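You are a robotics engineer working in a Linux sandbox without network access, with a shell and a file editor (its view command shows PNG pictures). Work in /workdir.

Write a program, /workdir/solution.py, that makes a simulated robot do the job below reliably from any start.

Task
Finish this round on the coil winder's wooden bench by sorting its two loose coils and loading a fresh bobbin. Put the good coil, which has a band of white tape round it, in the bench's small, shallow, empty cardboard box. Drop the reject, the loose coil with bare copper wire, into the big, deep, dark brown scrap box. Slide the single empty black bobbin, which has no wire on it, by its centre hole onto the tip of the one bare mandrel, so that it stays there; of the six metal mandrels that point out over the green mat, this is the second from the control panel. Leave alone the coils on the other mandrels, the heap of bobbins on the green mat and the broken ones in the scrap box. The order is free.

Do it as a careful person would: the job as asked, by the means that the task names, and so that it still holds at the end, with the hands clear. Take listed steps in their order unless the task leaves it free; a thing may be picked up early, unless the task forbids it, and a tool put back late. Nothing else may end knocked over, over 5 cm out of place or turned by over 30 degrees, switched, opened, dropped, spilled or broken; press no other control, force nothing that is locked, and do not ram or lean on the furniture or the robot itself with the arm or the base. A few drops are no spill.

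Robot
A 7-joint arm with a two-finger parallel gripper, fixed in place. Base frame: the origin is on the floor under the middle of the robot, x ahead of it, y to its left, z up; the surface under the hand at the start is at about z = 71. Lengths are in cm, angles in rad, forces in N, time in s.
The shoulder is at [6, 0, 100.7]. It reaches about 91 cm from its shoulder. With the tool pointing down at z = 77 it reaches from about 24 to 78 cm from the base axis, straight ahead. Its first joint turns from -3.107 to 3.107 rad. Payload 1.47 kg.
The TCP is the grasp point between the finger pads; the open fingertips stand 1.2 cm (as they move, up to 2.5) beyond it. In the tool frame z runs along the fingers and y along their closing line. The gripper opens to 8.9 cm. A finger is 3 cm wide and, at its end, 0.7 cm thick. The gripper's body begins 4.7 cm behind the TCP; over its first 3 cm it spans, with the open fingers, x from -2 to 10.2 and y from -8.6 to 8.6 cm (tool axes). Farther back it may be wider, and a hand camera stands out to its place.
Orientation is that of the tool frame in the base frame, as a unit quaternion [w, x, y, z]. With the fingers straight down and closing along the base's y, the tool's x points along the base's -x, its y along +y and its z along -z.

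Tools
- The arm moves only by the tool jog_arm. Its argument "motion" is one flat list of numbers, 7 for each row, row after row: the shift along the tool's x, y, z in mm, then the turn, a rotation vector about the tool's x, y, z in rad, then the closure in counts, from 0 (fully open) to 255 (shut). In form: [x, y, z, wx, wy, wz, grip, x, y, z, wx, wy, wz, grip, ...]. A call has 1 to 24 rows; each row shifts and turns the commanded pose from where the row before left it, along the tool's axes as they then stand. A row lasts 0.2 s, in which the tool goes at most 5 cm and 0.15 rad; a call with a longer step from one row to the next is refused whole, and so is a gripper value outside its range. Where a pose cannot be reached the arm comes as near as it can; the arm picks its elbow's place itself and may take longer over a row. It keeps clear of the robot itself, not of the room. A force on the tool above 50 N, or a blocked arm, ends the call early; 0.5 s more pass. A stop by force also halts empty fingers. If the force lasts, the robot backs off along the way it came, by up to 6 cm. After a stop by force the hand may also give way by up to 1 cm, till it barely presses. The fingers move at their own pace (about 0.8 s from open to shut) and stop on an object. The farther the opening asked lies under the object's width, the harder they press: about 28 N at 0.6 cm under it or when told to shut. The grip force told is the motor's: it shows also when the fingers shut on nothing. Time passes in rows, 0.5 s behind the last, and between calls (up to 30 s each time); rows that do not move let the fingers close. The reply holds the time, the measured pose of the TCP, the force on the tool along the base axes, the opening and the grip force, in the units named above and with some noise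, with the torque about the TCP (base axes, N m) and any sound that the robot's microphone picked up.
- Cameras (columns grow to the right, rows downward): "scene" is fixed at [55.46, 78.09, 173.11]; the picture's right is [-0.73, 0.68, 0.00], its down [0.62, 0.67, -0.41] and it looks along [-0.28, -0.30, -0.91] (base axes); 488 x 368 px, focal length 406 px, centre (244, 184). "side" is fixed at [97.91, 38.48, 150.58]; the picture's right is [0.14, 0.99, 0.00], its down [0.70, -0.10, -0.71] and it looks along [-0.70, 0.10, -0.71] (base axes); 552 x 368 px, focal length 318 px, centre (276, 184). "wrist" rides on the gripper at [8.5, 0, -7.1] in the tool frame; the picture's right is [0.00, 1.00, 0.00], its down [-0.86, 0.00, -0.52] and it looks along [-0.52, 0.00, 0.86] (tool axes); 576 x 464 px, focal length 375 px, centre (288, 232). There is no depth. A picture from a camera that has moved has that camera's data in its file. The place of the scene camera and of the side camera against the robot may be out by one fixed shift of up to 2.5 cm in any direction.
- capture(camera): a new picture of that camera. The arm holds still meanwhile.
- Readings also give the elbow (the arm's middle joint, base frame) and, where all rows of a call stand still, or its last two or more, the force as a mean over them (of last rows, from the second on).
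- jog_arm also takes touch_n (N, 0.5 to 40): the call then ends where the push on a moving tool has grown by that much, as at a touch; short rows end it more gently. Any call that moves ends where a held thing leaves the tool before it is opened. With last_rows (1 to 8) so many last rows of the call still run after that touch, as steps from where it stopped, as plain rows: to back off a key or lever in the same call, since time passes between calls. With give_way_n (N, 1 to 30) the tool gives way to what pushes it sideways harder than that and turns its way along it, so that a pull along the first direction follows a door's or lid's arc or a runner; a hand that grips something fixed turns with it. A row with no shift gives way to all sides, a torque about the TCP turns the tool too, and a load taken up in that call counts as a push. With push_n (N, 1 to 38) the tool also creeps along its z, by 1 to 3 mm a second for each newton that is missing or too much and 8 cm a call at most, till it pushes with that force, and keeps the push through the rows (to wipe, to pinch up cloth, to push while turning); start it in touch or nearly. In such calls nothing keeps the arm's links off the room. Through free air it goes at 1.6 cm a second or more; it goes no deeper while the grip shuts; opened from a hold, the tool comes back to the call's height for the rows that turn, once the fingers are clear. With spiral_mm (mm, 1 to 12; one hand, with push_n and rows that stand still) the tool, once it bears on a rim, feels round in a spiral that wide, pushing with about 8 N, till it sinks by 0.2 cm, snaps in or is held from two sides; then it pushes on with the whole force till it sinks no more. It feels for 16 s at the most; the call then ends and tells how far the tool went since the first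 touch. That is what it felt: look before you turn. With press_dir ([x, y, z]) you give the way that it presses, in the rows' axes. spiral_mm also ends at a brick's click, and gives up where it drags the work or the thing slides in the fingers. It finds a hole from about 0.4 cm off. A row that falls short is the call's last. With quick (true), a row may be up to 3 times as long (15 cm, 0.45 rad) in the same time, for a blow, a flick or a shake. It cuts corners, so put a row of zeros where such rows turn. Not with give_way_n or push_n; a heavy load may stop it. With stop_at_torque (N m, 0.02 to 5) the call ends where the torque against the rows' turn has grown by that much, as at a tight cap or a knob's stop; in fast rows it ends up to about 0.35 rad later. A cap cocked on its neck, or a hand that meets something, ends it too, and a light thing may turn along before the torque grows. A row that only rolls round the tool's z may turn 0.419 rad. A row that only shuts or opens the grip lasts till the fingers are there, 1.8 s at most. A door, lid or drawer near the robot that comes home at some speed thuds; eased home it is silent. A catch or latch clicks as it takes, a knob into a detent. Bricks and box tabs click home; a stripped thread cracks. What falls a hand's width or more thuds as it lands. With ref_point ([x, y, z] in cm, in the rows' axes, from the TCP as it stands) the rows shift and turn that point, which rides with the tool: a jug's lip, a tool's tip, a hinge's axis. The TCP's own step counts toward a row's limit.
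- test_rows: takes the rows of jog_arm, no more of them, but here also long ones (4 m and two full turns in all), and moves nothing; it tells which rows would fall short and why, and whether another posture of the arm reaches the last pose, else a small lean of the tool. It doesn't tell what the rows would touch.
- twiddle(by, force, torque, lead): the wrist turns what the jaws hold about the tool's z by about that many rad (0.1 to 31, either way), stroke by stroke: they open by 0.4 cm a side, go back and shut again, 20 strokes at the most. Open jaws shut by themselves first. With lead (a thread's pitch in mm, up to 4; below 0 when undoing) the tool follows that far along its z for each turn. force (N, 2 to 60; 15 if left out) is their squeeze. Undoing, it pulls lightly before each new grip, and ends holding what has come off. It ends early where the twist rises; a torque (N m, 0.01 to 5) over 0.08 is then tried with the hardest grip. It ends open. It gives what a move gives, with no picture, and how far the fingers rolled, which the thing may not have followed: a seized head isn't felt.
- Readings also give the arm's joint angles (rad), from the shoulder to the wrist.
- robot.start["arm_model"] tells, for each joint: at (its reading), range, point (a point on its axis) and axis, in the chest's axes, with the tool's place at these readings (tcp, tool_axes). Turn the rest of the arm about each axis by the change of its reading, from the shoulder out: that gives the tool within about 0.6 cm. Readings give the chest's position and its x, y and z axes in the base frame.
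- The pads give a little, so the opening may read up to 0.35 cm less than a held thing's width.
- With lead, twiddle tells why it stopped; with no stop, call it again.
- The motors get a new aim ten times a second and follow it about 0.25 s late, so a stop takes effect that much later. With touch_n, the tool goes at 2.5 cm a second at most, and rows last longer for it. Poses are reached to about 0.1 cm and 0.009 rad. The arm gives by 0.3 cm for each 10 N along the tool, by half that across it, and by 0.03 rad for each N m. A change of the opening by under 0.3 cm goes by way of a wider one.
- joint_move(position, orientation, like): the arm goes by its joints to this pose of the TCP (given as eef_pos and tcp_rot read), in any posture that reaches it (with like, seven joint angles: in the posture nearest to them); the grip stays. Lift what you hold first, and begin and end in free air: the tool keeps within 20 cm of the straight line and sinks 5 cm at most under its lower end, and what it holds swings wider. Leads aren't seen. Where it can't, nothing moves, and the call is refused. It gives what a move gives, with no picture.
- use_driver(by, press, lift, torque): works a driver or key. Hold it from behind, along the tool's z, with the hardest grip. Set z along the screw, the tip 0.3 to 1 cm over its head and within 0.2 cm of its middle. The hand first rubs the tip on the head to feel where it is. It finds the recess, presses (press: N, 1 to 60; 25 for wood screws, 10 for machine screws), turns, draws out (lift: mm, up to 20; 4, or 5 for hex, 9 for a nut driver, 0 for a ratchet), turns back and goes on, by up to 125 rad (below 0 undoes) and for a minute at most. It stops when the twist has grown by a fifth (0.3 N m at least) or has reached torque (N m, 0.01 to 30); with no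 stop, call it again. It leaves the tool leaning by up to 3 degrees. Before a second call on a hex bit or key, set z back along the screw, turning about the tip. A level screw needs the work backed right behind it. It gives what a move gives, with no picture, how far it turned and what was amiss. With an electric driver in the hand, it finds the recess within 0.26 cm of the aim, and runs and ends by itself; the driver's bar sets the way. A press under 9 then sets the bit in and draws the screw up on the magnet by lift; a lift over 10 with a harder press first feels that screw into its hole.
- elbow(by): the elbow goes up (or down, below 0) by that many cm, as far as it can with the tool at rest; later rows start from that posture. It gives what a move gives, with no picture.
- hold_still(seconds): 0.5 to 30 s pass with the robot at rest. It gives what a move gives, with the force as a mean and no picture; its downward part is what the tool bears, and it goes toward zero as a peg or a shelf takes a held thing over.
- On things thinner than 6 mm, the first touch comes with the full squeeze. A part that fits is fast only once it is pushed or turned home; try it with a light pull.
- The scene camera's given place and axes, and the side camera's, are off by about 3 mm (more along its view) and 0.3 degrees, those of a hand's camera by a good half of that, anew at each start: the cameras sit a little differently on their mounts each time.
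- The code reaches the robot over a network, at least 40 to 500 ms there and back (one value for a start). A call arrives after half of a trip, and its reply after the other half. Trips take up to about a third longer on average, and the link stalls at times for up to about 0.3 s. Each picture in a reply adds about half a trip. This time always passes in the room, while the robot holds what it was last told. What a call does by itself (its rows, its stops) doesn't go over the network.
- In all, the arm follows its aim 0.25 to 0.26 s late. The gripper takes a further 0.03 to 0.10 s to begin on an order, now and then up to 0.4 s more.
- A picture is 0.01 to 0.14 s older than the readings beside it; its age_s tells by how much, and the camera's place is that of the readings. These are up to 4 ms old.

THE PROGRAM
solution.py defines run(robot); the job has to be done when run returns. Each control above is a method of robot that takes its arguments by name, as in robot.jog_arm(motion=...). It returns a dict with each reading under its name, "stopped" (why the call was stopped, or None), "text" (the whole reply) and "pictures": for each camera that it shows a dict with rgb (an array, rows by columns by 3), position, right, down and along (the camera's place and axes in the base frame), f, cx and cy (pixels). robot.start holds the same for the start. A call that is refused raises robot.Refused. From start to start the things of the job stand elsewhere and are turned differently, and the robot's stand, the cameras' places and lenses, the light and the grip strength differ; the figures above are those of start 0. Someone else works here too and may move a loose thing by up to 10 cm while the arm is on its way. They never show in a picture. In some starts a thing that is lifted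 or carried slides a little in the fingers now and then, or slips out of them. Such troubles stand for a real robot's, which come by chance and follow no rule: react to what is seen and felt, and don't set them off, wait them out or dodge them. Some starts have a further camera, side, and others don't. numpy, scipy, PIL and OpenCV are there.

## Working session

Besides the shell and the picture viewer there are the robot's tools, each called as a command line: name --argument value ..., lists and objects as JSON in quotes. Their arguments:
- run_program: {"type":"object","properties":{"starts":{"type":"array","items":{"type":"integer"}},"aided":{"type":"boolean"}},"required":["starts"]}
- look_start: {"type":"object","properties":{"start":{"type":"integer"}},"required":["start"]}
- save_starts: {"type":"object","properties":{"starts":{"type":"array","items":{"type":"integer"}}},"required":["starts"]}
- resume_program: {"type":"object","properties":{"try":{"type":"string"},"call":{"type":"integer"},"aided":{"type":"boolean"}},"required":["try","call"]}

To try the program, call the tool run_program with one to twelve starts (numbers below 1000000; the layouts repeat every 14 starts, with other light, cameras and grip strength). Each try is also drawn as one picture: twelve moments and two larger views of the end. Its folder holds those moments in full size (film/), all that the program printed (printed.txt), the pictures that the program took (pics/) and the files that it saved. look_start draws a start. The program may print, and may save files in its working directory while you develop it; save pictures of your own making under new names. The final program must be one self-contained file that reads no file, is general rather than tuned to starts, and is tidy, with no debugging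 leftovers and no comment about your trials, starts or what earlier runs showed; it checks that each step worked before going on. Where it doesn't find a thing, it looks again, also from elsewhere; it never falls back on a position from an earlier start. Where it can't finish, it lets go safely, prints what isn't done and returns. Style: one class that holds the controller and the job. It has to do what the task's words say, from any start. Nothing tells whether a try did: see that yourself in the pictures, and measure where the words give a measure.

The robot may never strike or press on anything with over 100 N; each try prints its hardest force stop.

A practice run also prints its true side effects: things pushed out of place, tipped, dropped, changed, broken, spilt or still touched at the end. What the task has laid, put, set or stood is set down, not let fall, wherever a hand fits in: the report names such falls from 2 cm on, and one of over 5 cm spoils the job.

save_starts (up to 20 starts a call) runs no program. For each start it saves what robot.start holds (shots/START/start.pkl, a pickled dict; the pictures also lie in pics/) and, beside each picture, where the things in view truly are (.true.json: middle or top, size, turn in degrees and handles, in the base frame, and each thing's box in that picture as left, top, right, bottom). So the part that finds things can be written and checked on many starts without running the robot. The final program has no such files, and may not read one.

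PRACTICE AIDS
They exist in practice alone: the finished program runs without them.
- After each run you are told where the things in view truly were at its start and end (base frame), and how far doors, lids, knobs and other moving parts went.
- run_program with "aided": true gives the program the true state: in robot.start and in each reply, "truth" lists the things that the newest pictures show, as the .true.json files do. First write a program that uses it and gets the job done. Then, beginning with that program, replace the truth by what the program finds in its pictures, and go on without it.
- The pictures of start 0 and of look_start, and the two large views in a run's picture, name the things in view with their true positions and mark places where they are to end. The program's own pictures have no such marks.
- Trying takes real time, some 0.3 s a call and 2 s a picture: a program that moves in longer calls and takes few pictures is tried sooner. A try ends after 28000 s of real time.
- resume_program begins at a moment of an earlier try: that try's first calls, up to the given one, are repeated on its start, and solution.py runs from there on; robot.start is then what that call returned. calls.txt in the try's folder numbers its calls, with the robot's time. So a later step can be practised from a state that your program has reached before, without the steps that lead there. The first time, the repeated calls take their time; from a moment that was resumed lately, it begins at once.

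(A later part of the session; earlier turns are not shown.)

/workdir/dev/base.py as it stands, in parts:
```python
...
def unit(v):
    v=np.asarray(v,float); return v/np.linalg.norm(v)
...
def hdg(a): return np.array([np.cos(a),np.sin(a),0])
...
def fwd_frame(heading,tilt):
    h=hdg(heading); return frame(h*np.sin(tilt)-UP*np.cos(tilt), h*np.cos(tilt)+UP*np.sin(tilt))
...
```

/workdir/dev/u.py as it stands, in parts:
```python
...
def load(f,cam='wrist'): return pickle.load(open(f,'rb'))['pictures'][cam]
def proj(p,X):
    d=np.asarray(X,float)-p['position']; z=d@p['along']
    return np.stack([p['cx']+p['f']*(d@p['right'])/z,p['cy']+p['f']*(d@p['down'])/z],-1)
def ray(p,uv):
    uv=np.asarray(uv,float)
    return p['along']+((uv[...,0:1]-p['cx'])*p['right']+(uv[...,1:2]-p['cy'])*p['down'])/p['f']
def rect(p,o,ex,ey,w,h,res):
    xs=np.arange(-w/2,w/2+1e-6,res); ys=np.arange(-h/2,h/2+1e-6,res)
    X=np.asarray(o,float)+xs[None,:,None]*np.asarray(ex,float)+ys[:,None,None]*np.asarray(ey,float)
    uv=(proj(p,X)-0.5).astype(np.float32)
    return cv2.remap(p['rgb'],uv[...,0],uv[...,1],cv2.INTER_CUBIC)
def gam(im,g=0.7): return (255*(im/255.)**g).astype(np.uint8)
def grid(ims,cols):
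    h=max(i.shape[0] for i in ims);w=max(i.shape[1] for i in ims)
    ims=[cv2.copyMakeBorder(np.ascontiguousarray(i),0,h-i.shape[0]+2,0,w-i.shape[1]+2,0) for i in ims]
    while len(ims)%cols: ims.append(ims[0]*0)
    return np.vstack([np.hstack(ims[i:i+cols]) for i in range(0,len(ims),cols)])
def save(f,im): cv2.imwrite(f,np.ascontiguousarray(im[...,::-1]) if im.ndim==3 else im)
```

View /workdir/pics/a.png

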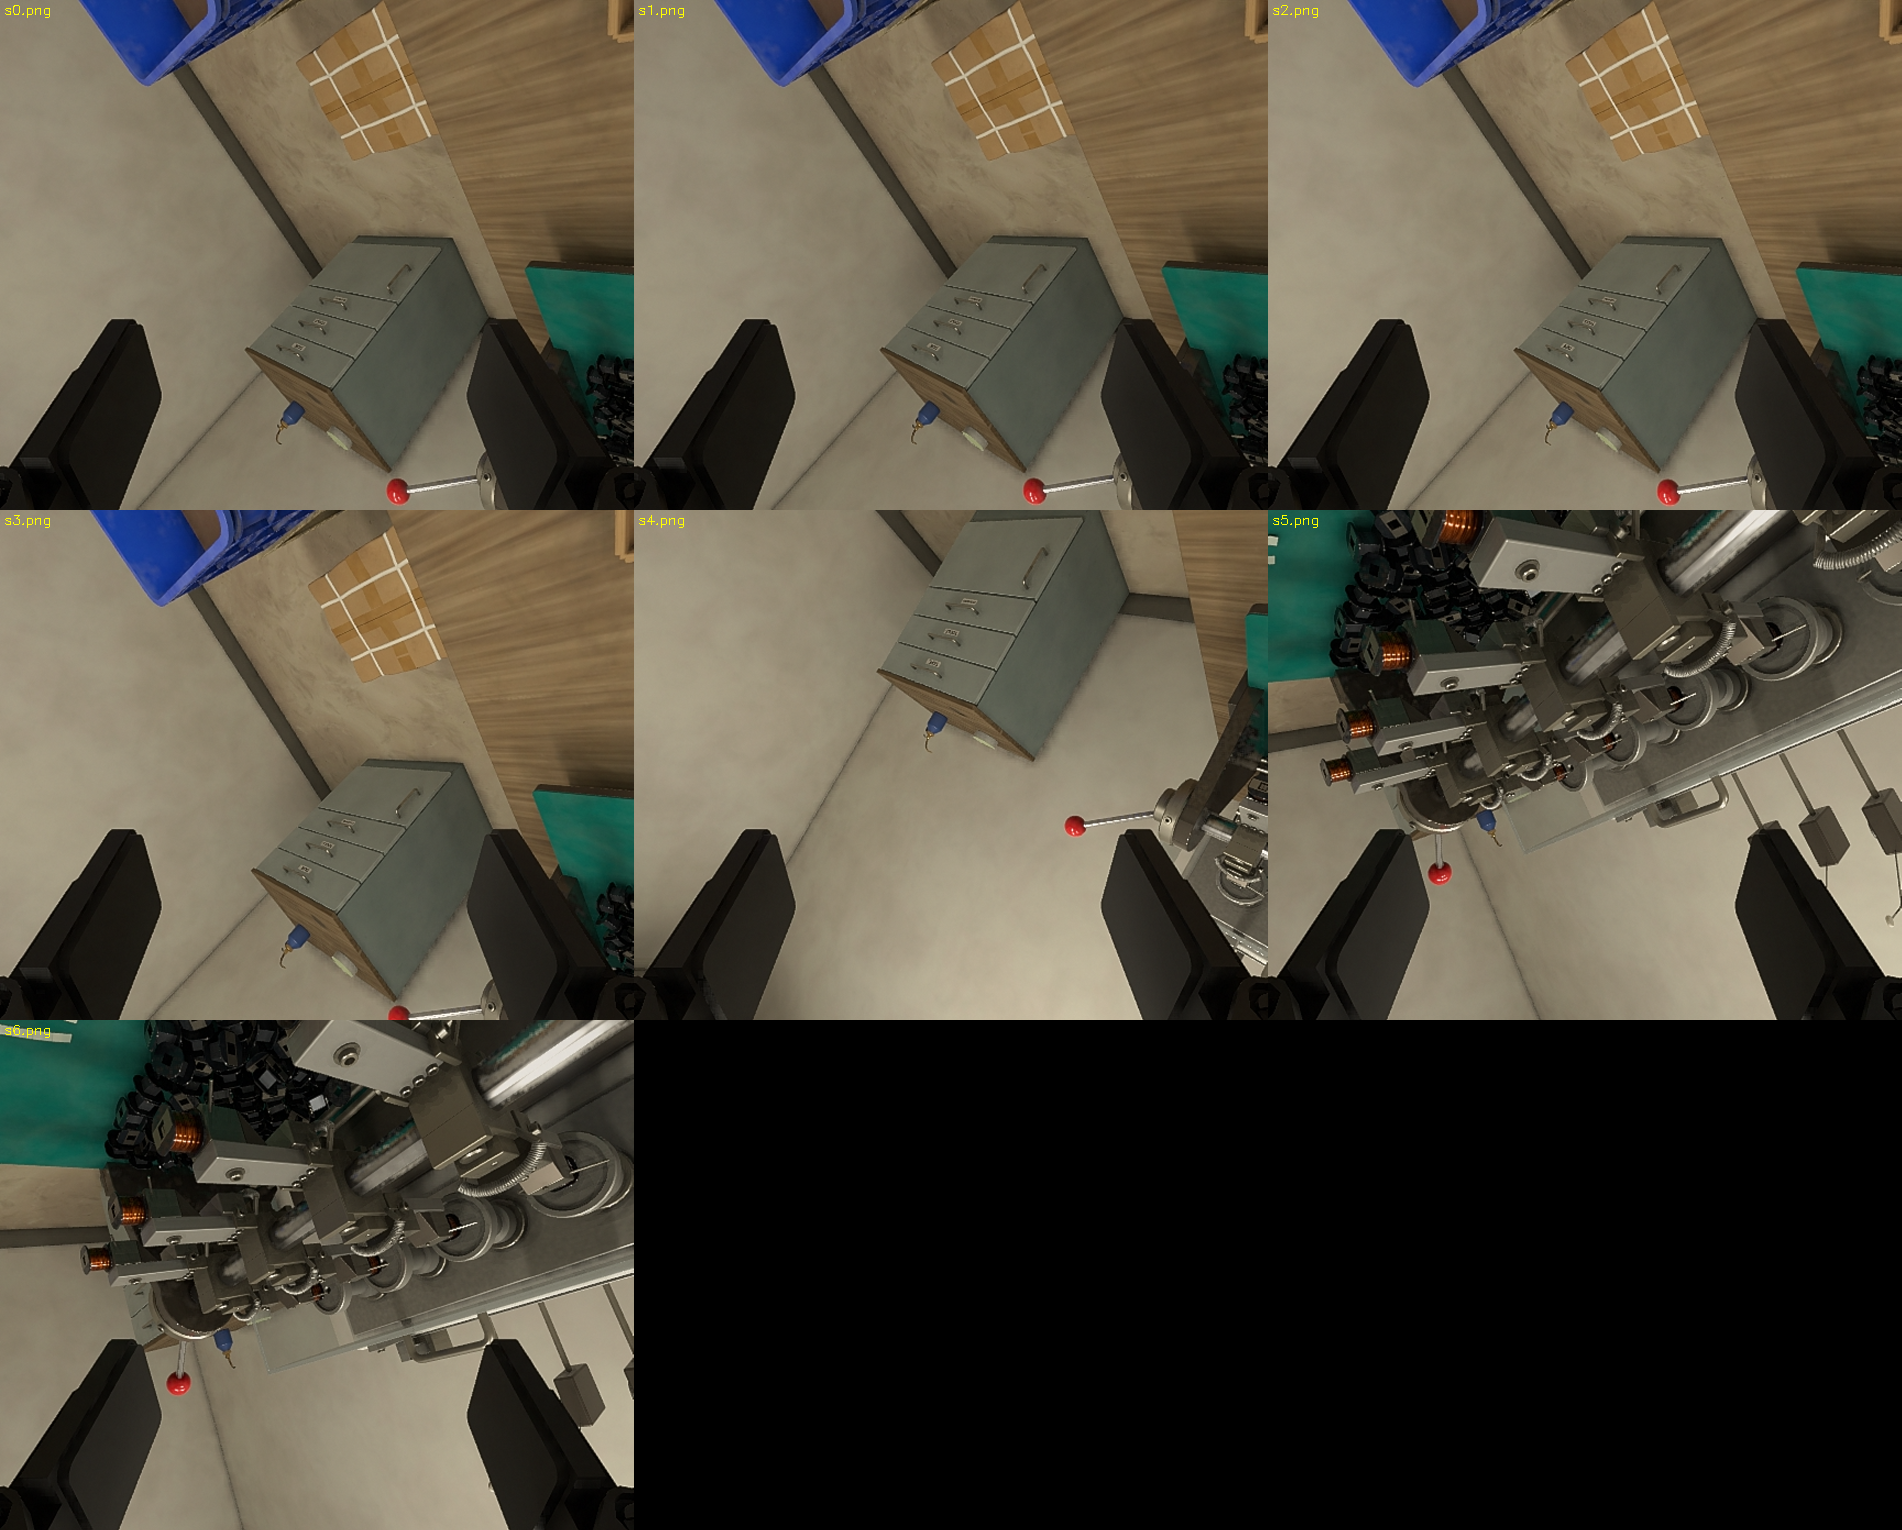

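View /workdir/pics/b.png

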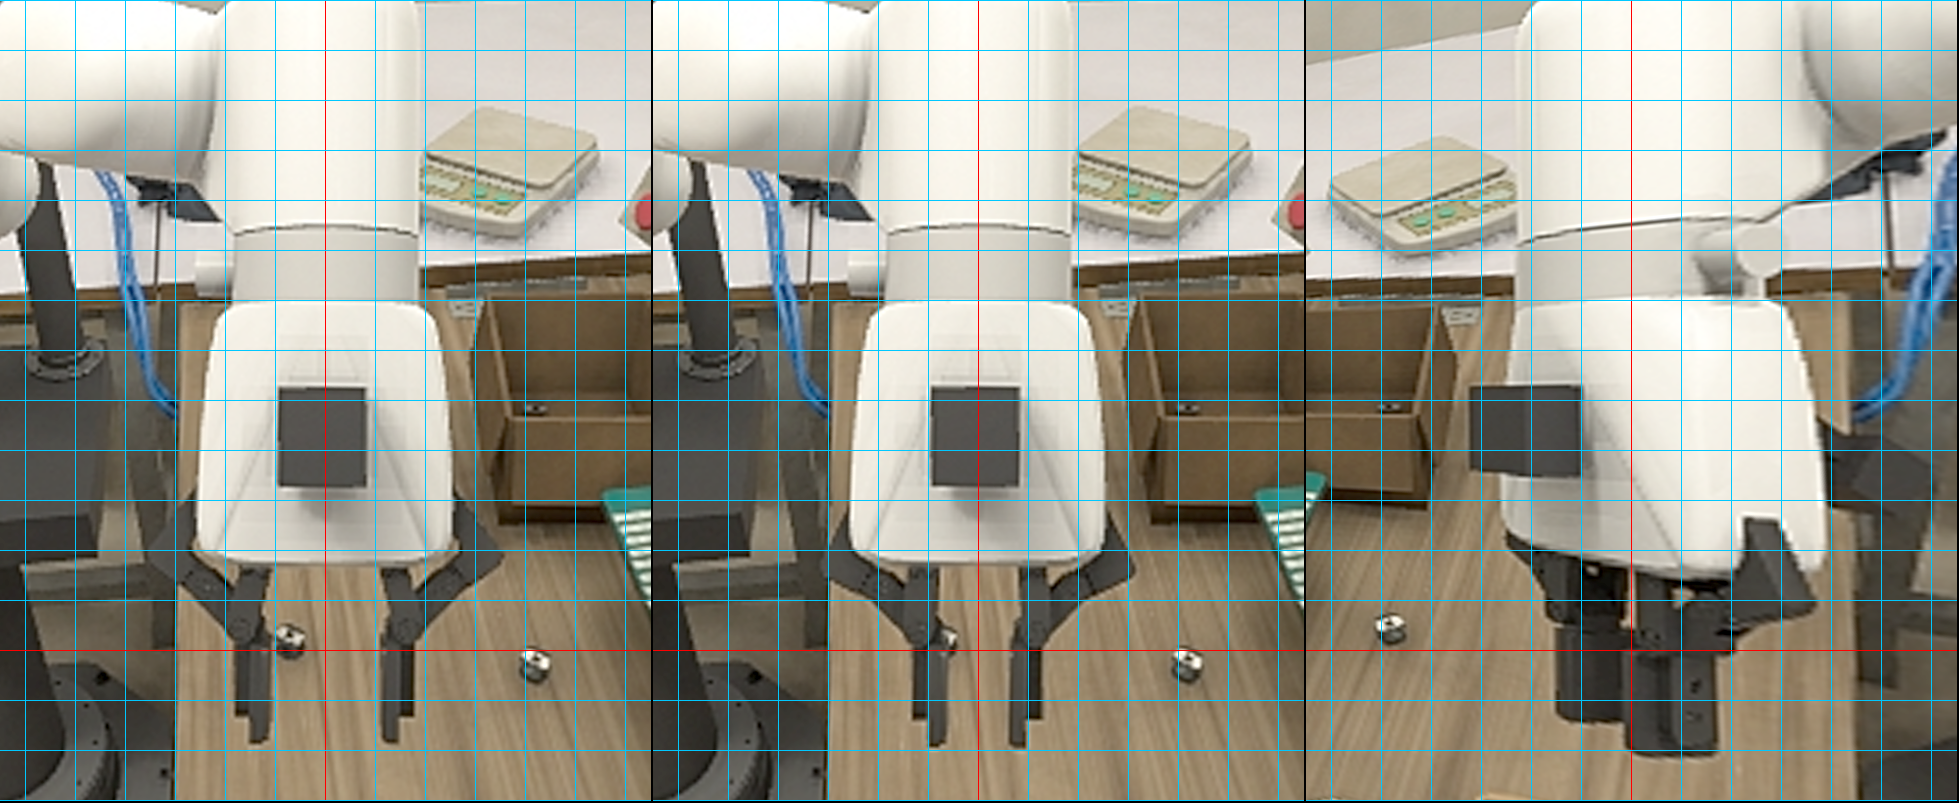

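```bash
cd /workdir; cat > dev/kin.py <<'E'
import sys; sys.path.insert(0,'dev')
from base import *
from scipy.optimize import least_squares
class Arm:
    def __init__(s,start):
        m=start['arm_model']; c=np.array(start['chest position'])
        s.at=np.array(m['at']); s.rng=np.array(m['range']); s.pt=np.array(m['point'])+c; s.ax=np.array([unit(a) for a in m['axis']])
        s.tcp=np.array(m['tcp'])+c; s.R0=np.array(m['tool_axes']).T
    def fk(s,q):
        R=np.eye(3); t=np.zeros(3); P=[];A=[]
        for i in range(7):
            P.append(R@s.pt[i]+t); A.append(R@s.ax[i])
            Ri=Rot.from_rotvec(s.ax[i]*(q[i]-s.at[i])).as_matrix()
            t=t+R@(s.pt[i]-Ri@s.pt[i]); R=R@Ri
        return R@s.tcp+t,R@s.R0,np.array(P),np.array(A)
    def ik(s,p,R,q0,w=0.3):
        def f(q):
            pp,RR,_,_=s.fk(q); return np.r_[pp-p,30*Rot.from_matrix(RR@R.T).as_rotvec(),w*(q-q0)]
        r=least_squares(f,np.clip(q0,s.rng[:,0]+.11,s.rng[:,1]-.11),bounds=(s.rng[:,0]+.1,s.rng[:,1]-.1)); return r.x,np.linalg.norm(r.fun[:6])
if __name__=='__main__':
    import json
    for st,m,yaw in ((0,[37.6,79.8],0),(4,[32.6,79.8],0),(13,[32.6,74.8],0),(2,[69.8,-37.6],-90),(8,[69.8,-32.6],-90),(10,[58.2,54.6],-45)):
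        d=pickle.load(open(f'shots/{st}/start.pkl','rb')); a=Arm(d)
        H=np.radians(yaw+90); az=np.arctan2(m[1],m[0]-6)
        for back in (2.3,14):
          p=np.r_[m,93.7]-hdg(H)*back; R=fwd_frame(H,np.pi/2)
          for q0 in ([az,.8,0,1.4,2.4,.8,-2.5],[az,.8,0,1.4,-2.4,.8,2.5],[az,.8,0,1.4,0,-.8,0]):
            q,e=a.ik(p,R,np.array(q0)); P=a.fk(q)[2]
            print(st,back,q,'%.2f'%e,'elbow',P[3],'wrist',P[5])
E
python3 dev/kin.py
```

```text
0 2.3 [ 1.13  0.96 -0.06  1.23  2.43  0.78 -2.53] 0.00 elbow [ 17.78  24.25 113.26] wrist [33.25 52.82 99.93]
0 2.3 [ 0.8   1.58  0.72  0.53 -1.61 -0.55  0.73] 0.69 elbow [23.85 23.42 96.52] wrist [42.03 52.29 88.23]
0 2.3 [ 0.84  1.53  0.49  0.56 -1.36 -0.61  0.72] 0.72 elbow [23.7  23.63 97.13] wrist [41.89 52.28 88.12]
0 14 [ 1.04  0.63 -0.09  1.8   2.42  1.03 -2.65] 0.00 elbow [ 17.25  18.36 121.22] wrist [ 34.05  41.12 100.42]
0 14 [ 0.09  1.81  1.57  1.38 -2.95 -0.1   1.15] 0.02 elbow [33.87  7.82 93.84] wrist [44.54 41.12 90.61]
0 14 [ 0.93  1.06 -0.09  1.48 -0.76 -1.16  0.46] 0.01 elbow [ 23.19  22.19 110.52] wrist [41.   41.12 86.91]
4 2.3 [ 1.2   0.88 -0.06  1.36  2.54  0.78 -2.64] 0.00 elbow [ 15.67  23.99 115.4 ] wrist [ 28.94  52.82 100.36]
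4 2.3 [ 0.59  1.79  1.68  0.83 -2.95 -0.17  1.14] 0.03 elbow [26.94 20.3  94.78] wrist [39.51 52.82 90.55]
4 2.3 [ 1.04  1.31  0.01  0.95 -0.74 -0.84  0.54] 0.02 elbow [ 20.89  25.65 103.08] wrist [36.47 52.81 87.17]
4 14 [ 1.13  0.56 -0.09  1.91  2.52  1.02 -2.73] 0.00 elbow [ 15.08  17.9  122.67] wrist [ 29.57  41.12 100.67]
4 14 [ 0.05  1.89  1.59  1.58 -2.95  0.06  1.06] 0.03 elbow [33.57  6.5  91.56] wrist [39.25 41.12 90.01]
4 14 [ 1.    0.97 -0.06  1.67 -0.65 -1.19  0.34] 0.00 elbow [ 20.86  22.75 112.84] wrist [35.11 41.12 86.53]
13 2.3 [ 1.16  0.73 -0.06  1.62  2.54  0.89 -2.69] 0.00 elbow [ 15.59  21.34 119.09] wrist [ 29.32  47.82 100.55]
13 2.3 [ 0.32  1.86  1.66  1.24 -2.95 -0.02  1.09] 0.03 elbow [31.2  13.76 92.88] wrist [39.33 47.82 90.19]
13 2.3 [ 1.03  1.13 -0.01  1.34 -0.66 -1.01  0.41] 0.01 elbow [ 20.94  24.52 108.53] wrist [35.61 47.82 86.73]
13 14 [ 1.08  0.46 -0.1   2.09  2.48  1.11 -2.75] 0.00 elbow [ 14.73  15.29 124.7 ] wrist [ 29.72  36.12 100.73]
13 14 [-0.14  1.89  1.54  1.78 -2.95  0.08  1.06] 0.02 elbow [34.18  1.39 91.22] wrist [39.24 36.12 90.  ]
13 14 [ 0.98  0.89 -0.09  1.87 -0.68 -1.31  0.3 ] 0.00 elbow [ 20.97  21.31 115.11] wrist [34.82 36.12 86.44]
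2 2.3 [-0.69  0.64 -0.07  1.79  2.28  1.09 -2.59] 0.00 elbow [ 22.56 -14.01 121.1 ] wrist [ 42.82 -33.65 100.19]
2 2.3 [-1.55  1.74  1.52  1.28 -2.95 -0.27  1.22] 0.02 elbow [ 11.88 -28.7   95.46] wrist [ 42.82 -44.73  91.1 ]
2 2.3 [-0.76  1.1  -0.13  1.38 -0.89 -1.21  0.58] 0.01 elbow [ 26.16 -20.1  109.41] wrist [ 42.82 -41.75  87.34]
2 14 [-0.79  0.44 -0.15  2.13  2.15  1.29 -2.63] 0.00 elbow [ 17.54 -12.86 124.95] wrist [ 31.12 -33.92 100.35]
2 14 [-1.95  1.73  1.46  1.68 -2.95 -0.27  1.2 ] 0.01 elbow [  0.18 -28.74  95.59] wrist [ 31.12 -44.69  90.98]
2 14 [-0.85  0.93 -0.21  1.79 -0.96 -1.45  0.45] 0.01 elbow [ 22.74 -20.57 114.24] wrist [ 31.12 -40.9   86.86]
8 2.3 [-0.61  0.56 -0.07  1.93  2.37  1.09 -2.67] 0.00 elbow [ 22.09 -11.72 122.81] wrist [ 42.82 -29.15 100.48]
8 2.3 [-1.63  1.8   1.54  1.52 -2.95 -0.11  1.15] 0.02 elbow [  9.57 -28.75  93.89] wrist [ 42.82 -39.56  90.66]
8 2.3 [-0.7   0.99 -0.09  1.62 -0.8  -1.24  0.43] 0.01 elbow [ 26.61 -17.99 112.38] wrist [ 42.82 -35.75  86.79]
8 14 [-0.71  0.35 -0.16  2.27  2.23  1.28 -2.7 ] 0.00 elbow [ 16.77 -10.39 126.41] wrist [ 31.13 -29.36 100.58]
8 14 [-2.02  1.77  1.45  1.89 -2.95 -0.13  1.15] 0.02 elbow [ -1.83 -27.98  94.23] wrist [ 31.13 -39.55  90.63]
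8 14 [-0.78  0.84 -0.19  2.   -0.9  -1.48  0.33] 0.00 elbow [ 23.28 -18.42 116.42] wrist [ 31.12 -35.07  86.52]
10 2.3 [ 0.84  0.58 -0.1   1.84  2.95  0.84 -2.95] 3.75 elbow [ 19.96  14.84 122.39] wrist [ 41.35  33.72 101.94]
10 2.3 [ 0.76  0.58  0.1   1.85 -2.95  0.86  2.95] 2.49 elbow [ 20.38  14.51 122.34] wrist [ 38.21  36.61 101.69]
10 2.3 [ 0.82  0.94 -0.    1.75  0.04 -1.12 -0.02] 0.00 elbow [ 24.22  19.65 113.63] wrist [39.03 35.62 86.1 ]
10 14 [ 1.02  0.28 -0.29  2.33  2.95  1.04 -2.95] 3.94 elbow [ 14.12  10.31 127.41] wrist [ 33.26  25.08 101.96]
10 14 [ 0.58  0.29  0.3   2.34 -2.95  1.05  2.95] 2.48 elbow [ 16.17   8.6  127.32] wrist [ 29.8   28.33 101.68]
10 14 [ 0.83  0.75  0.01  2.23  0.05 -1.41 -0.01] 0.00 elbow [ 22.05  17.49 118.65] wrist [30.78 27.32 86.1 ]
```

```bash
cd /workdir; python3 -c "
import sys; sys.path.insert(0,'dev')
from u import *
def ticks(im,res,step,w,h):
    im=im.copy()
    for t in np.arange(-50,50,step):
        x=int(round((t+w/2)/res)); y=int(round((t+h/2)/res)); c=(255,0,0) if abs(t)<1e-6 else (0,255,255)
        if 0<=x<im.shape[1]: im[::6,x]=c
        if 0<=y<im.shape[0]: im[y,::6]=c
    return im
ims=[]
for k in ['m1','m9']:
    p=load(f'runs/004_start0/{k}.pkl'); ims.append(ticks(gam(rect(p,[27,73,80],[1,0,0],[0,-1,0],16,16,0.025)),0.025,1,16,16))
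p=load('runs/004_start0/m6.pkl'); ims.append(ticks(gam(rect(p,[37.6,80.8,93.7],[1,0,0],[0,0,-1],8,8,0.0125)),0.0125,.5,8,8))
for st,c,y,w in ((13,[50.6,34,78],7,26),(11,[60,-9.8,85],-2,32),(9,[61,-7,85],-95,32)):
    p=load(f'shots/{st}/start.pkl'); a=np.radians(y)
    ims.append(ticks(gam(rect(p,c,[np.cos(a),np.sin(a),0],[np.sin(a),-np.cos(a),0],w,w,w/640)),w/640,2,w,w))
save('pics/a.png',grid(ims,3))
"
```

```text
(no output)
```

View /workdir/pics/a.png

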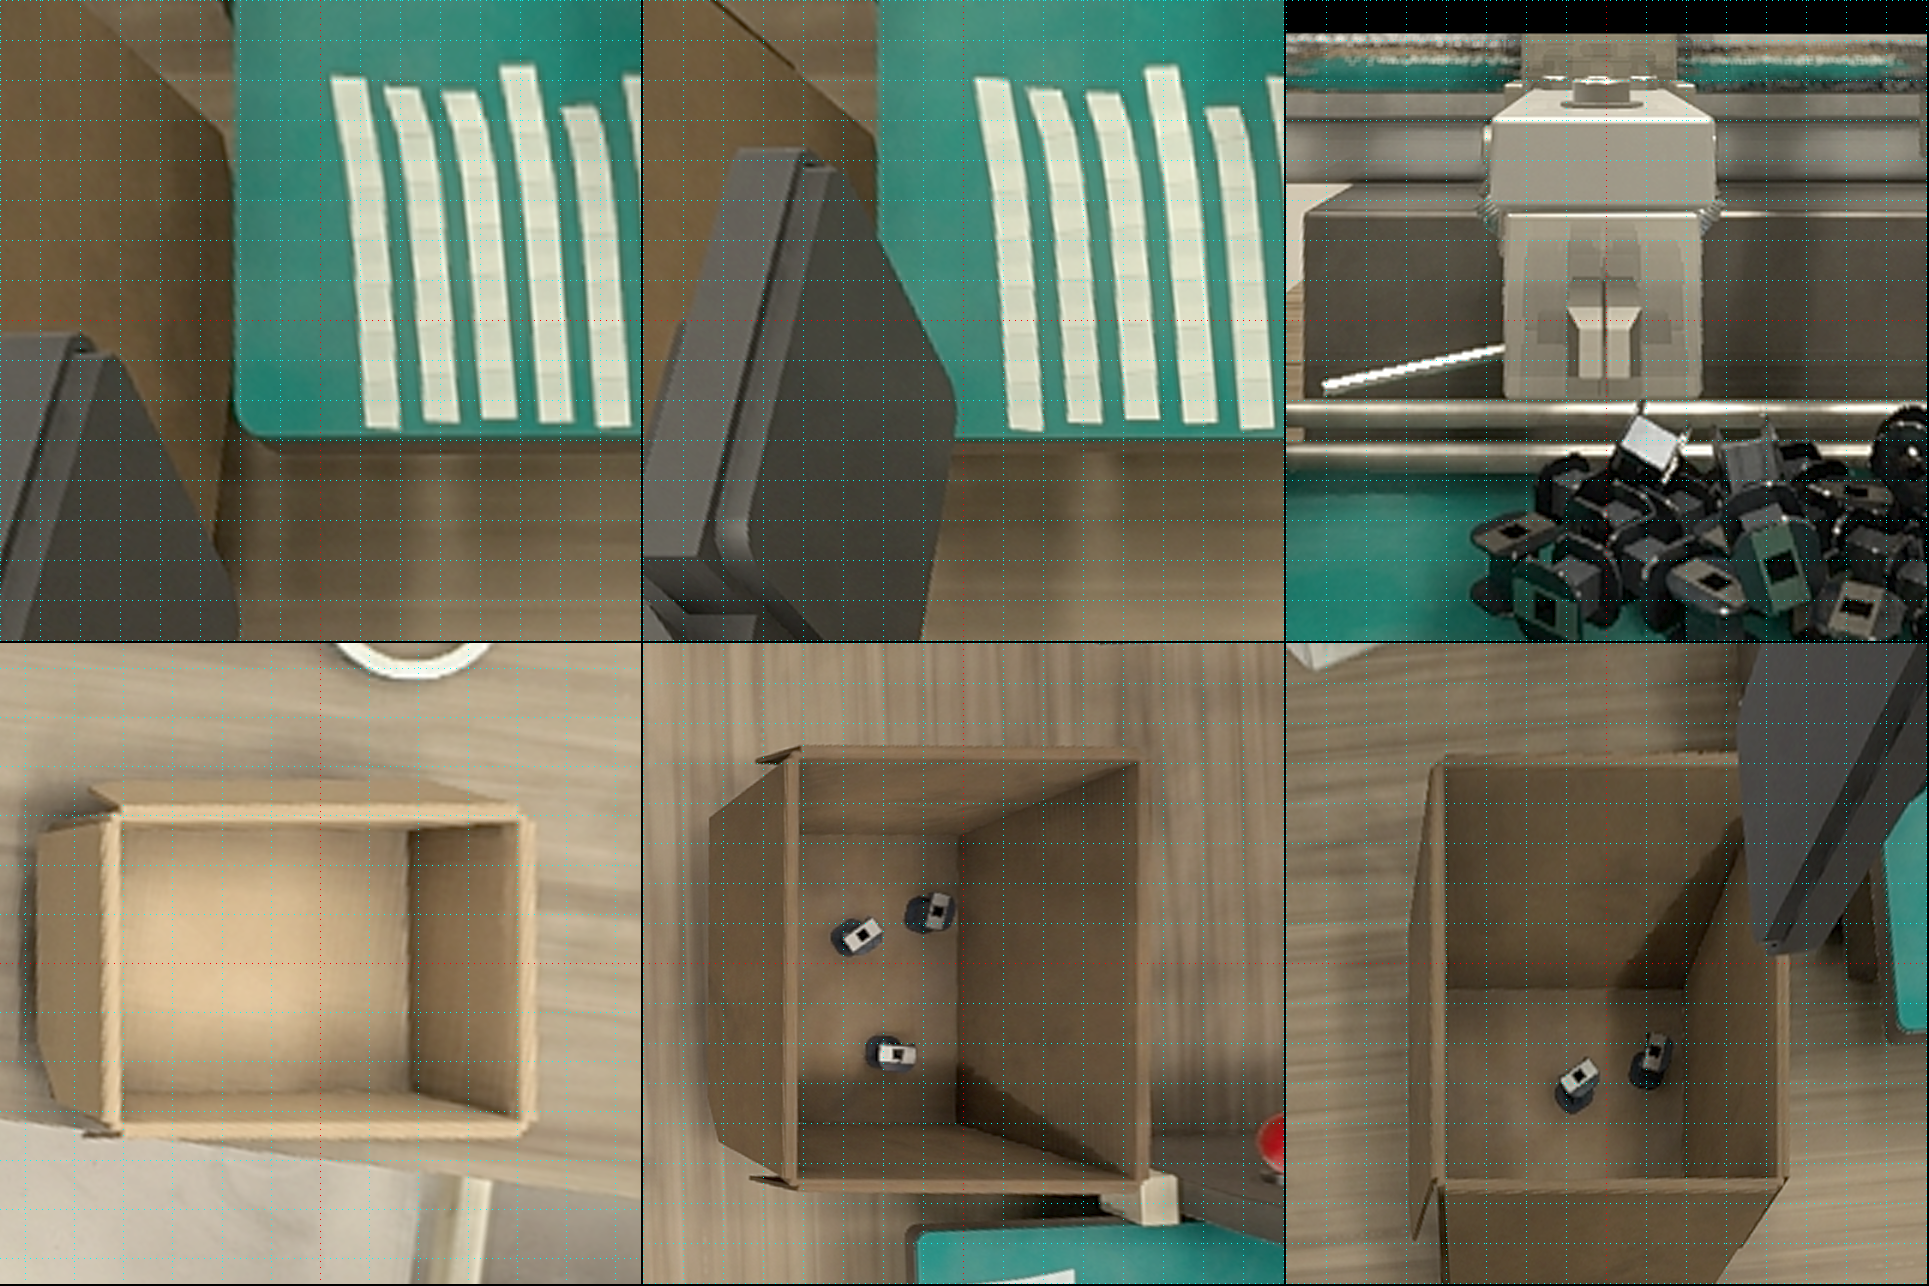

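```bash
cd /workdir; cat > dev/tri.py <<'E'
import sys; sys.path.insert(0,'dev')
from u import *
P={k:load(f'runs/004_start0/{k}.pkl') for k in ['m1','m2','m3','m4','m5','m6','m7','m8','m9']}
def tri(obs):
    A=np.zeros((3,3));b=np.zeros(3)
    for k,uv in obs:
        d=ray(P[k],uv); d/=np.linalg.norm(d); M=np.eye(3)-np.outer(d,d); A+=M; b+=M@P[k]['position']
    X=np.linalg.solve(A,b); return X,[np.linalg.norm(proj(P[k],X)-uv).round(1) for k,uv in obs]
order=['m4','m5','m6','m7','m8','m9']
def z(k,x,y):
    i=order.index(k); u,v=proj(P[k],[37.6,79.8,93.7]).astype(int)
    return k,np.array([u-55+(x-662*(i%3))/6,max(v-70,0)+(y-662*(i//3))/6])
M=np.array([37.6,78.87,93.7])
pts={'tip top L':[z('m4',286,433),z('m5',941,448),z('m6',1593,387),z('m7',302,1073),z('m8',943,1140)],
'tip top R':[z('m4',366,433),z('m5',1035,448),z('m6',1709,387),z('m7',388,1058),z('m8',1023,1140)],
'tip bot L':[z('m4',287,498),z('m5',942,516),z('m6',1595,494),z('m7',302,1146),z('m8',945,1183)],
'sh top L':[z('m4',264,382),z('m5',919,386),z('m6',1566,337),z('m7',258,1026),z('m8',921,1081)],
'sh top R':[z('m4',389,382),z('m5',1058,386),z('m6',1736,337),z('m7',388,1008),z('m8',1046,1081)],
'root L':[z('m6',1574,266),z('m7',200,932),z('m8',928,920)],
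'blk bot L':[z('m4',162,450),z('m5',808,436),z('m6',1428,538),z('m7',76,1163),z('m8',820,1045)],
'blk bot R':[z('m4',494,450),z('m5',1172,436),z('m6',1868,538),z('m8',1146,1045)],
'blk top L':[z('m4',153,174),z('m5',798,144),z('m6',1415,110),z('m7',62,833),z('m8',808,831)],
'plate top L':[z('m4',122,14),z('m8',770,702),z('m9',1513,817)],
'plate top R':[z('m4',530,14),z('m8',1196,702),z('m9',1790,817)],
'plate bot L':[z('m4',126,163),z('m5',764,134),z('m8',778,828),z('m7',24,822)],
}
for n,o in pts.items():
    X,e=tri(o); print(n,X-M,e)
def a(k,i,x,y): return k,np.array([(x-662*(i%3))/1.15,(y-534*(i//3))/1.15])
for n,o in {'pin':[a('m4',4,903,824),a('m6',0,216,177),a('m7',1,891,249),a('m8',2,1566,265),a('m1',1,943,158)],
 'ball':[a('m1',1,725,186),a('m2',2,1377,297)],'green':[a('m1',1,665,109),a('m2',2,1340,230)],'panel corner':[a('m1',1,725,118),a('m2',2,1398,254)],
 'cream block':[a('m1',1,836,236),a('m2',2,1484,372),a('m6',0,18,409)],
 }.items():
    X,e=tri(o); print(n,X,X-[24.83,70.1,0],e)
E
python3 dev/tri.py
```

```text
tip top L [-0.34  0.23  0.38] [np.float64(0.6), np.float64(1.0), np.float64(1.1), np.float64(3.3), np.float64(1.2)]
tip top R [0.2  0.22 0.39] [np.float64(0.4), np.float64(1.3), np.float64(1.3), np.float64(3.5), np.float64(1.2)]
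tip bot L [-0.34  0.23 -0.13] [np.float64(0.7), np.float64(1.1), np.float64(1.2), np.float64(3.7), np.float64(1.1)]
sh top L [-0.49  0.62  0.53] [np.float64(0.3), np.float64(0.9), np.float64(1.5), np.float64(3.4), np.float64(1.4)]
sh top R [0.34 0.63 0.52] [np.float64(0.4), np.float64(0.9), np.float64(1.1), np.float64(3.4), np.float64(1.4)]
root L [-0.47  2.02  0.57] [np.float64(2.0), np.float64(2.9), np.float64(1.3)]
blk bot L [-1.33  2.13 -1.02] [np.float64(0.5), np.float64(0.8), np.float64(1.0), np.float64(3.1), np.float64(0.9)]
blk bot R [ 1.2   2.1  -1.03] [np.float64(0.2), np.float64(0.1), np.float64(0.7), np.float64(0.3)]
blk top L [-1.29  2.17  1.3 ] [np.float64(0.3), np.float64(0.8), np.float64(1.1), np.float64(2.9), np.float64(1.1)]
plate top L [-1.44  2.03  2.55] [np.float64(0.5), np.float64(0.5), np.float64(0.6)]
plate top R [1.31 2.04 2.55] [np.float64(0.5), np.float64(0.5), np.float64(0.6)]
plate bot L [-1.51  2.09  1.42] [np.float64(0.7), np.float64(1.0), np.float64(1.7), np.float64(3.7)]
pin [34.11 80.57 93.01] [ 9.28 10.47 93.01] [np.float64(0.5), np.float64(1.9), np.float64(2.4), np.float64(0.4), np.float64(0.0)]
ball [17.5  80.07 90.57] [-7.33  9.97 90.57] [np.float64(0.4), np.float64(0.4)]
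green [12.45 85.5  93.22] [-12.38  15.4   93.22] [np.float64(0.8), np.float64(0.8)]
panel corner [12.29 91.32 87.7 ] [-12.54  21.22  87.7 ] [np.float64(0.0), np.float64(0.0)]
cream block [22.14 82.92 80.35] [-2.69 12.82 80.35] [np.float64(0.4), np.float64(0.5), np.float64(0.7)]
```

```bash
cd /workdir; cat > dev/mat.py <<'E'
import sys; sys.path.insert(0,'dev')
from u import *
import json,glob,time
def truth(s):
    T={}
    for f in glob.glob(f'shots/{s}/pics/*.true.json'):
        for t in json.load(open(f))['things']: T[t['name']]=t
    return T
def hdg(a): return np.array([np.cos(a),np.sin(a),0])
def on_plane(p,uv,z):
    d=ray(p,uv); return p['position']+d*((z-p['position'][2])/d[...,2])[...,None]
def find_mat(p):
    rgb=cv2.GaussianBlur(p['rgb'].astype(np.float32),(0,0),0.7)
    r,g,b=rgb[...,0],rgb[...,1],rgb[...,2]
    teal=((g>1.35*r+6)&(b>0.55*g)&(b<1.15*g)).astype(np.uint8)
    k=max(3,int(1.6*p['f']/(p['position'][2]-80)))|1
    solid=cv2.morphologyEx(teal,cv2.MORPH_CLOSE,np.ones((k,k),np.uint8))
    solid=cv2.morphologyEx(solid,cv2.MORPH_OPEN,np.ones((3,3),np.uint8))
    n,lab,st,_=cv2.connectedComponentsWithStats(solid)
    big=1+np.argmax(st[1:,4]); solid=(lab==big).astype(np.uint8)
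    v,u=np.nonzero(solid-cv2.erode(solid,np.ones((3,3),np.uint8)))
    pts=on_plane(p,np.stack([u,v],1)+.5,80)[:,:2]
    mid=pts.mean(0); best=None
    for a in np.arctan2(mid[1],mid[0]-6)+np.radians(np.arange(-75,75,0.25)):
        y=pts@hdg(a)[:2]; x=pts@hdg(a-np.pi/2)[:2]
        y0=np.percentile(y,1); x0=np.percentile(x,0.5)
        front=y<y0+0.7; left=x<x0+0.7
        nf=len(np.unique(np.round(x[front]))); nl=len(np.unique(np.round(y[left])))
        sc=front.sum()+0.5*left.sum()
        if best is None or sc>best[0]: best=(sc,a,np.median(x[left]),np.median(y[front]),nf,nl)
    sc,a,x0,y0,nf,nl=best
    return hdg(a)*y0+hdg(a-np.pi/2)*x0,a,nf,nl
if __name__=='__main__':
  for s in range(14):
    d=pickle.load(open(f'shots/{s}/start.pkl','rb')); m=truth(s)['second side A mandrel']; a=np.radians(m['yaw']+90)
    c=np.array(m['top'])-hdg(a)*9.7-hdg(a-np.pi/2)*12.77
    out=[]
    for cam in ('scene','side'):
        o,h,nf,nl=find_mat(d['pictures'][cam]); out.append(f'{cam} {(o-c)[:2]} {np.degrees(h-a):.1f} {nf} {nl}')
    print(s,*out)
E
python3 dev/mat.py
```

```text
0 scene [ 0.2  22.56] -89.5 24 10 side [ 1.95 -0.58] -0.3 29 21
1 scene [24.33  0.44] -0.7 31 2 side [23.53  2.06] -2.7 20 3
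2 scene [-0.24 -0.31] -0.5 30 16 side [  0.44 -30.72] 0.2 28 14
3 scene [ 0.11 -0.19] -0.4 48 14 side [2.01 0.2 ] -0.4 33 23
4 scene [0.2  0.08] -0.1 27 26 side [ 1.58 -1.43] -0.1 41 11
5 scene [1.06 0.44] -0.1 56 9 side [ 1.43 -0.66] -0.2 30 17
6 scene [-0.1 26.1] -88.6 28 8 side [0.13 0.6 ] 0.9 23 13
7 scene [4.06 0.95] -1.2 37 10 side [ 0.32 -0.4 ] -1.0 33 13
8 scene [ 0.67 -0.44] -0.5 49 11 side [  0.8  -30.53] -0.3 28 2
9 scene [-0.07 -0.5 ] -0.3 30 24 side [-0.73 -0.23] -0.7 31 22
10 scene [-0.23  0.54] -0.1 57 23 side [ 1.13 -1.67] -0.5 26 23
11 scene [ 0.87 -0.1 ] -0.1 30 20 side [ 0.59 -1.54] -0.5 21 11
12 scene [0.18 0.16] -0.4 59 24 side [1.52 0.02] -0.8 26 7
13 scene [ 0.84 -0.27] -0.5 36 13 side [1.   0.25] 0.7 26 14
```

```bash
cd /workdir; cat > dev/mat2.py <<'E'
import sys; sys.path.insert(0,'dev')
from mat import *
def plan_view(p,img,origin,a,xs,ys,z):
    X=np.r_[origin[:2],z]+xs[None,:,None]*hdg(a)+ys[:,None,None]*hdg(a+np.pi/2)
    uv=(proj(p,X)-0.5).astype(np.float32)
    uv[(X-p['position'])@p['along']<1]=-99
    return cv2.remap(img,uv[...,0],uv[...,1],cv2.INTER_LINEAR)
def find_mat(p):
    rgb=p['rgb'].astype(np.float32); r,g,b=rgb[...,0],rgb[...,1],rgb[...,2]
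    teal=((g>1.25*r+6)&(b>0.55*g)&(b<1.15*g)).astype(np.float32)
    k=max(3,int(1.8*p['f']/(p['position'][2]-80)))|1
    solid=cv2.morphologyEx(teal,cv2.MORPH_CLOSE,np.ones((k,k),np.uint8))
    strips=(solid-teal)*(g>np.median(g[teal>0]))
    img=np.dstack([solid,strips,1-solid])
    v,u=np.nonzero(teal); mid=np.median(on_plane(p,np.stack([u,v],1),80),0)
    ax=np.arange(-60,60,0.5); best=(-1,)
    for a in np.radians(np.arange(0,360,2)):
        S=cv2.integral(plan_view(p,img,mid,a,ax,ax,80))
        n=len(ax)-70
        def mean(c,x0,x1,y0,y1):
            x0,x1,y0,y1=[int(2*t)+8 for t in (x0,x1,y0,y1)]
            return (S[y1:y1+n,x1:x1+n,c]-S[y0:y0+n,x1:x1+n,c]-S[y1:y1+n,x0:x0+n,c]+S[y0:y0+n,x0:x0+n,c])/((x1-x0)*(y1-y0))
        sc=(mean(0,0,28,0,2)-mean(0,0,28,-2,0)+mean(0,0,2,0,8)-mean(0,-2,0,0,8)+mean(1,3,27,0.5,8))
        i,j=np.unravel_index(sc.argmax(),sc.shape)
        if sc[i,j]>best[0]: best=(sc[i,j],a,mid+hdg(a)*(ax[j+8]-.25)+hdg(a+np.pi/2)*(ax[i+8]-.25))
    return best
if __name__=='__main__':
  for s in range(14):
    d=pickle.load(open(f'shots/{s}/start.pkl','rb')); m=truth(s)['second side A mandrel']; a=np.radians(m['yaw'])
    c=np.array(m['top'])-hdg(a+np.pi/2)*9.7-hdg(a)*12.77
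    out=[]
    for cam in ('scene','side'):
        t=time.time(); sc,h,o=find_mat(d['pictures'][cam]); out.append(f'{cam} {(o-c)[:2]} {(np.degrees(h-a)+180)%360-180:.1f} {sc:.2f}')
    print(s,*out,'%.2f'%(time.time()-t))
E
python3 dev/mat2.py
```

```text
0 scene [0.18 0.67] 0.0 2.62 side [ 2.09 -1.56] 2.0 1.77 2.38
1 scene [ 0.56 -0.01] 2.0 2.47 side [2.75 1.17] 0.0 1.98 2.04
2 scene [ -0.83 -19.85] 0.0 1.91 side [0.73 0.24] 0.0 2.42 2.07
3 scene [-0.02 -0.64] 0.0 2.61 side [ 2.04 -0.12] 0.0 2.58 2.00
4 scene [ 0.04 -0.64] 2.0 2.52 side [ 1.79 -1.92] 0.0 2.49 2.20
5 scene [0.82 0.32] 0.0 2.57 side [32.3  -1.24] 0.0 1.75 1.91
6 scene [14.52 -0.69] 0.0 1.98 side [-0.04  0.17] 2.0 2.28 1.81
7 scene [-0.66 -0.07] 0.0 2.52 side [ 0.95 -0.98] 0.0 2.51 1.64
8 scene [ 0.2  -1.03] 0.0 2.52 side [ 0.93 -2.87] 0.0 2.40 1.44
9 scene [-0.22 -0.3 ] 0.0 2.56 side [ -1.33 -20.43] 0.0 1.78 1.34
10 scene [-0.68  0.32] 1.0 2.53 side [ 0.59 -2.27] 1.0 2.51 1.41
11 scene [  0.6  -31.64] 0.0 1.87 side [ 0.24 -1.18] 0.0 2.15 1.36
12 scene [ 0.17 -0.39] 0.0 2.43 side [29.23 -0.68] 0.0 1.87 2.12
13 scene [ 0.59 -0.83] 0.0 2.56 side [0.45 0.3 ] 0.0 1.98 1.84
```

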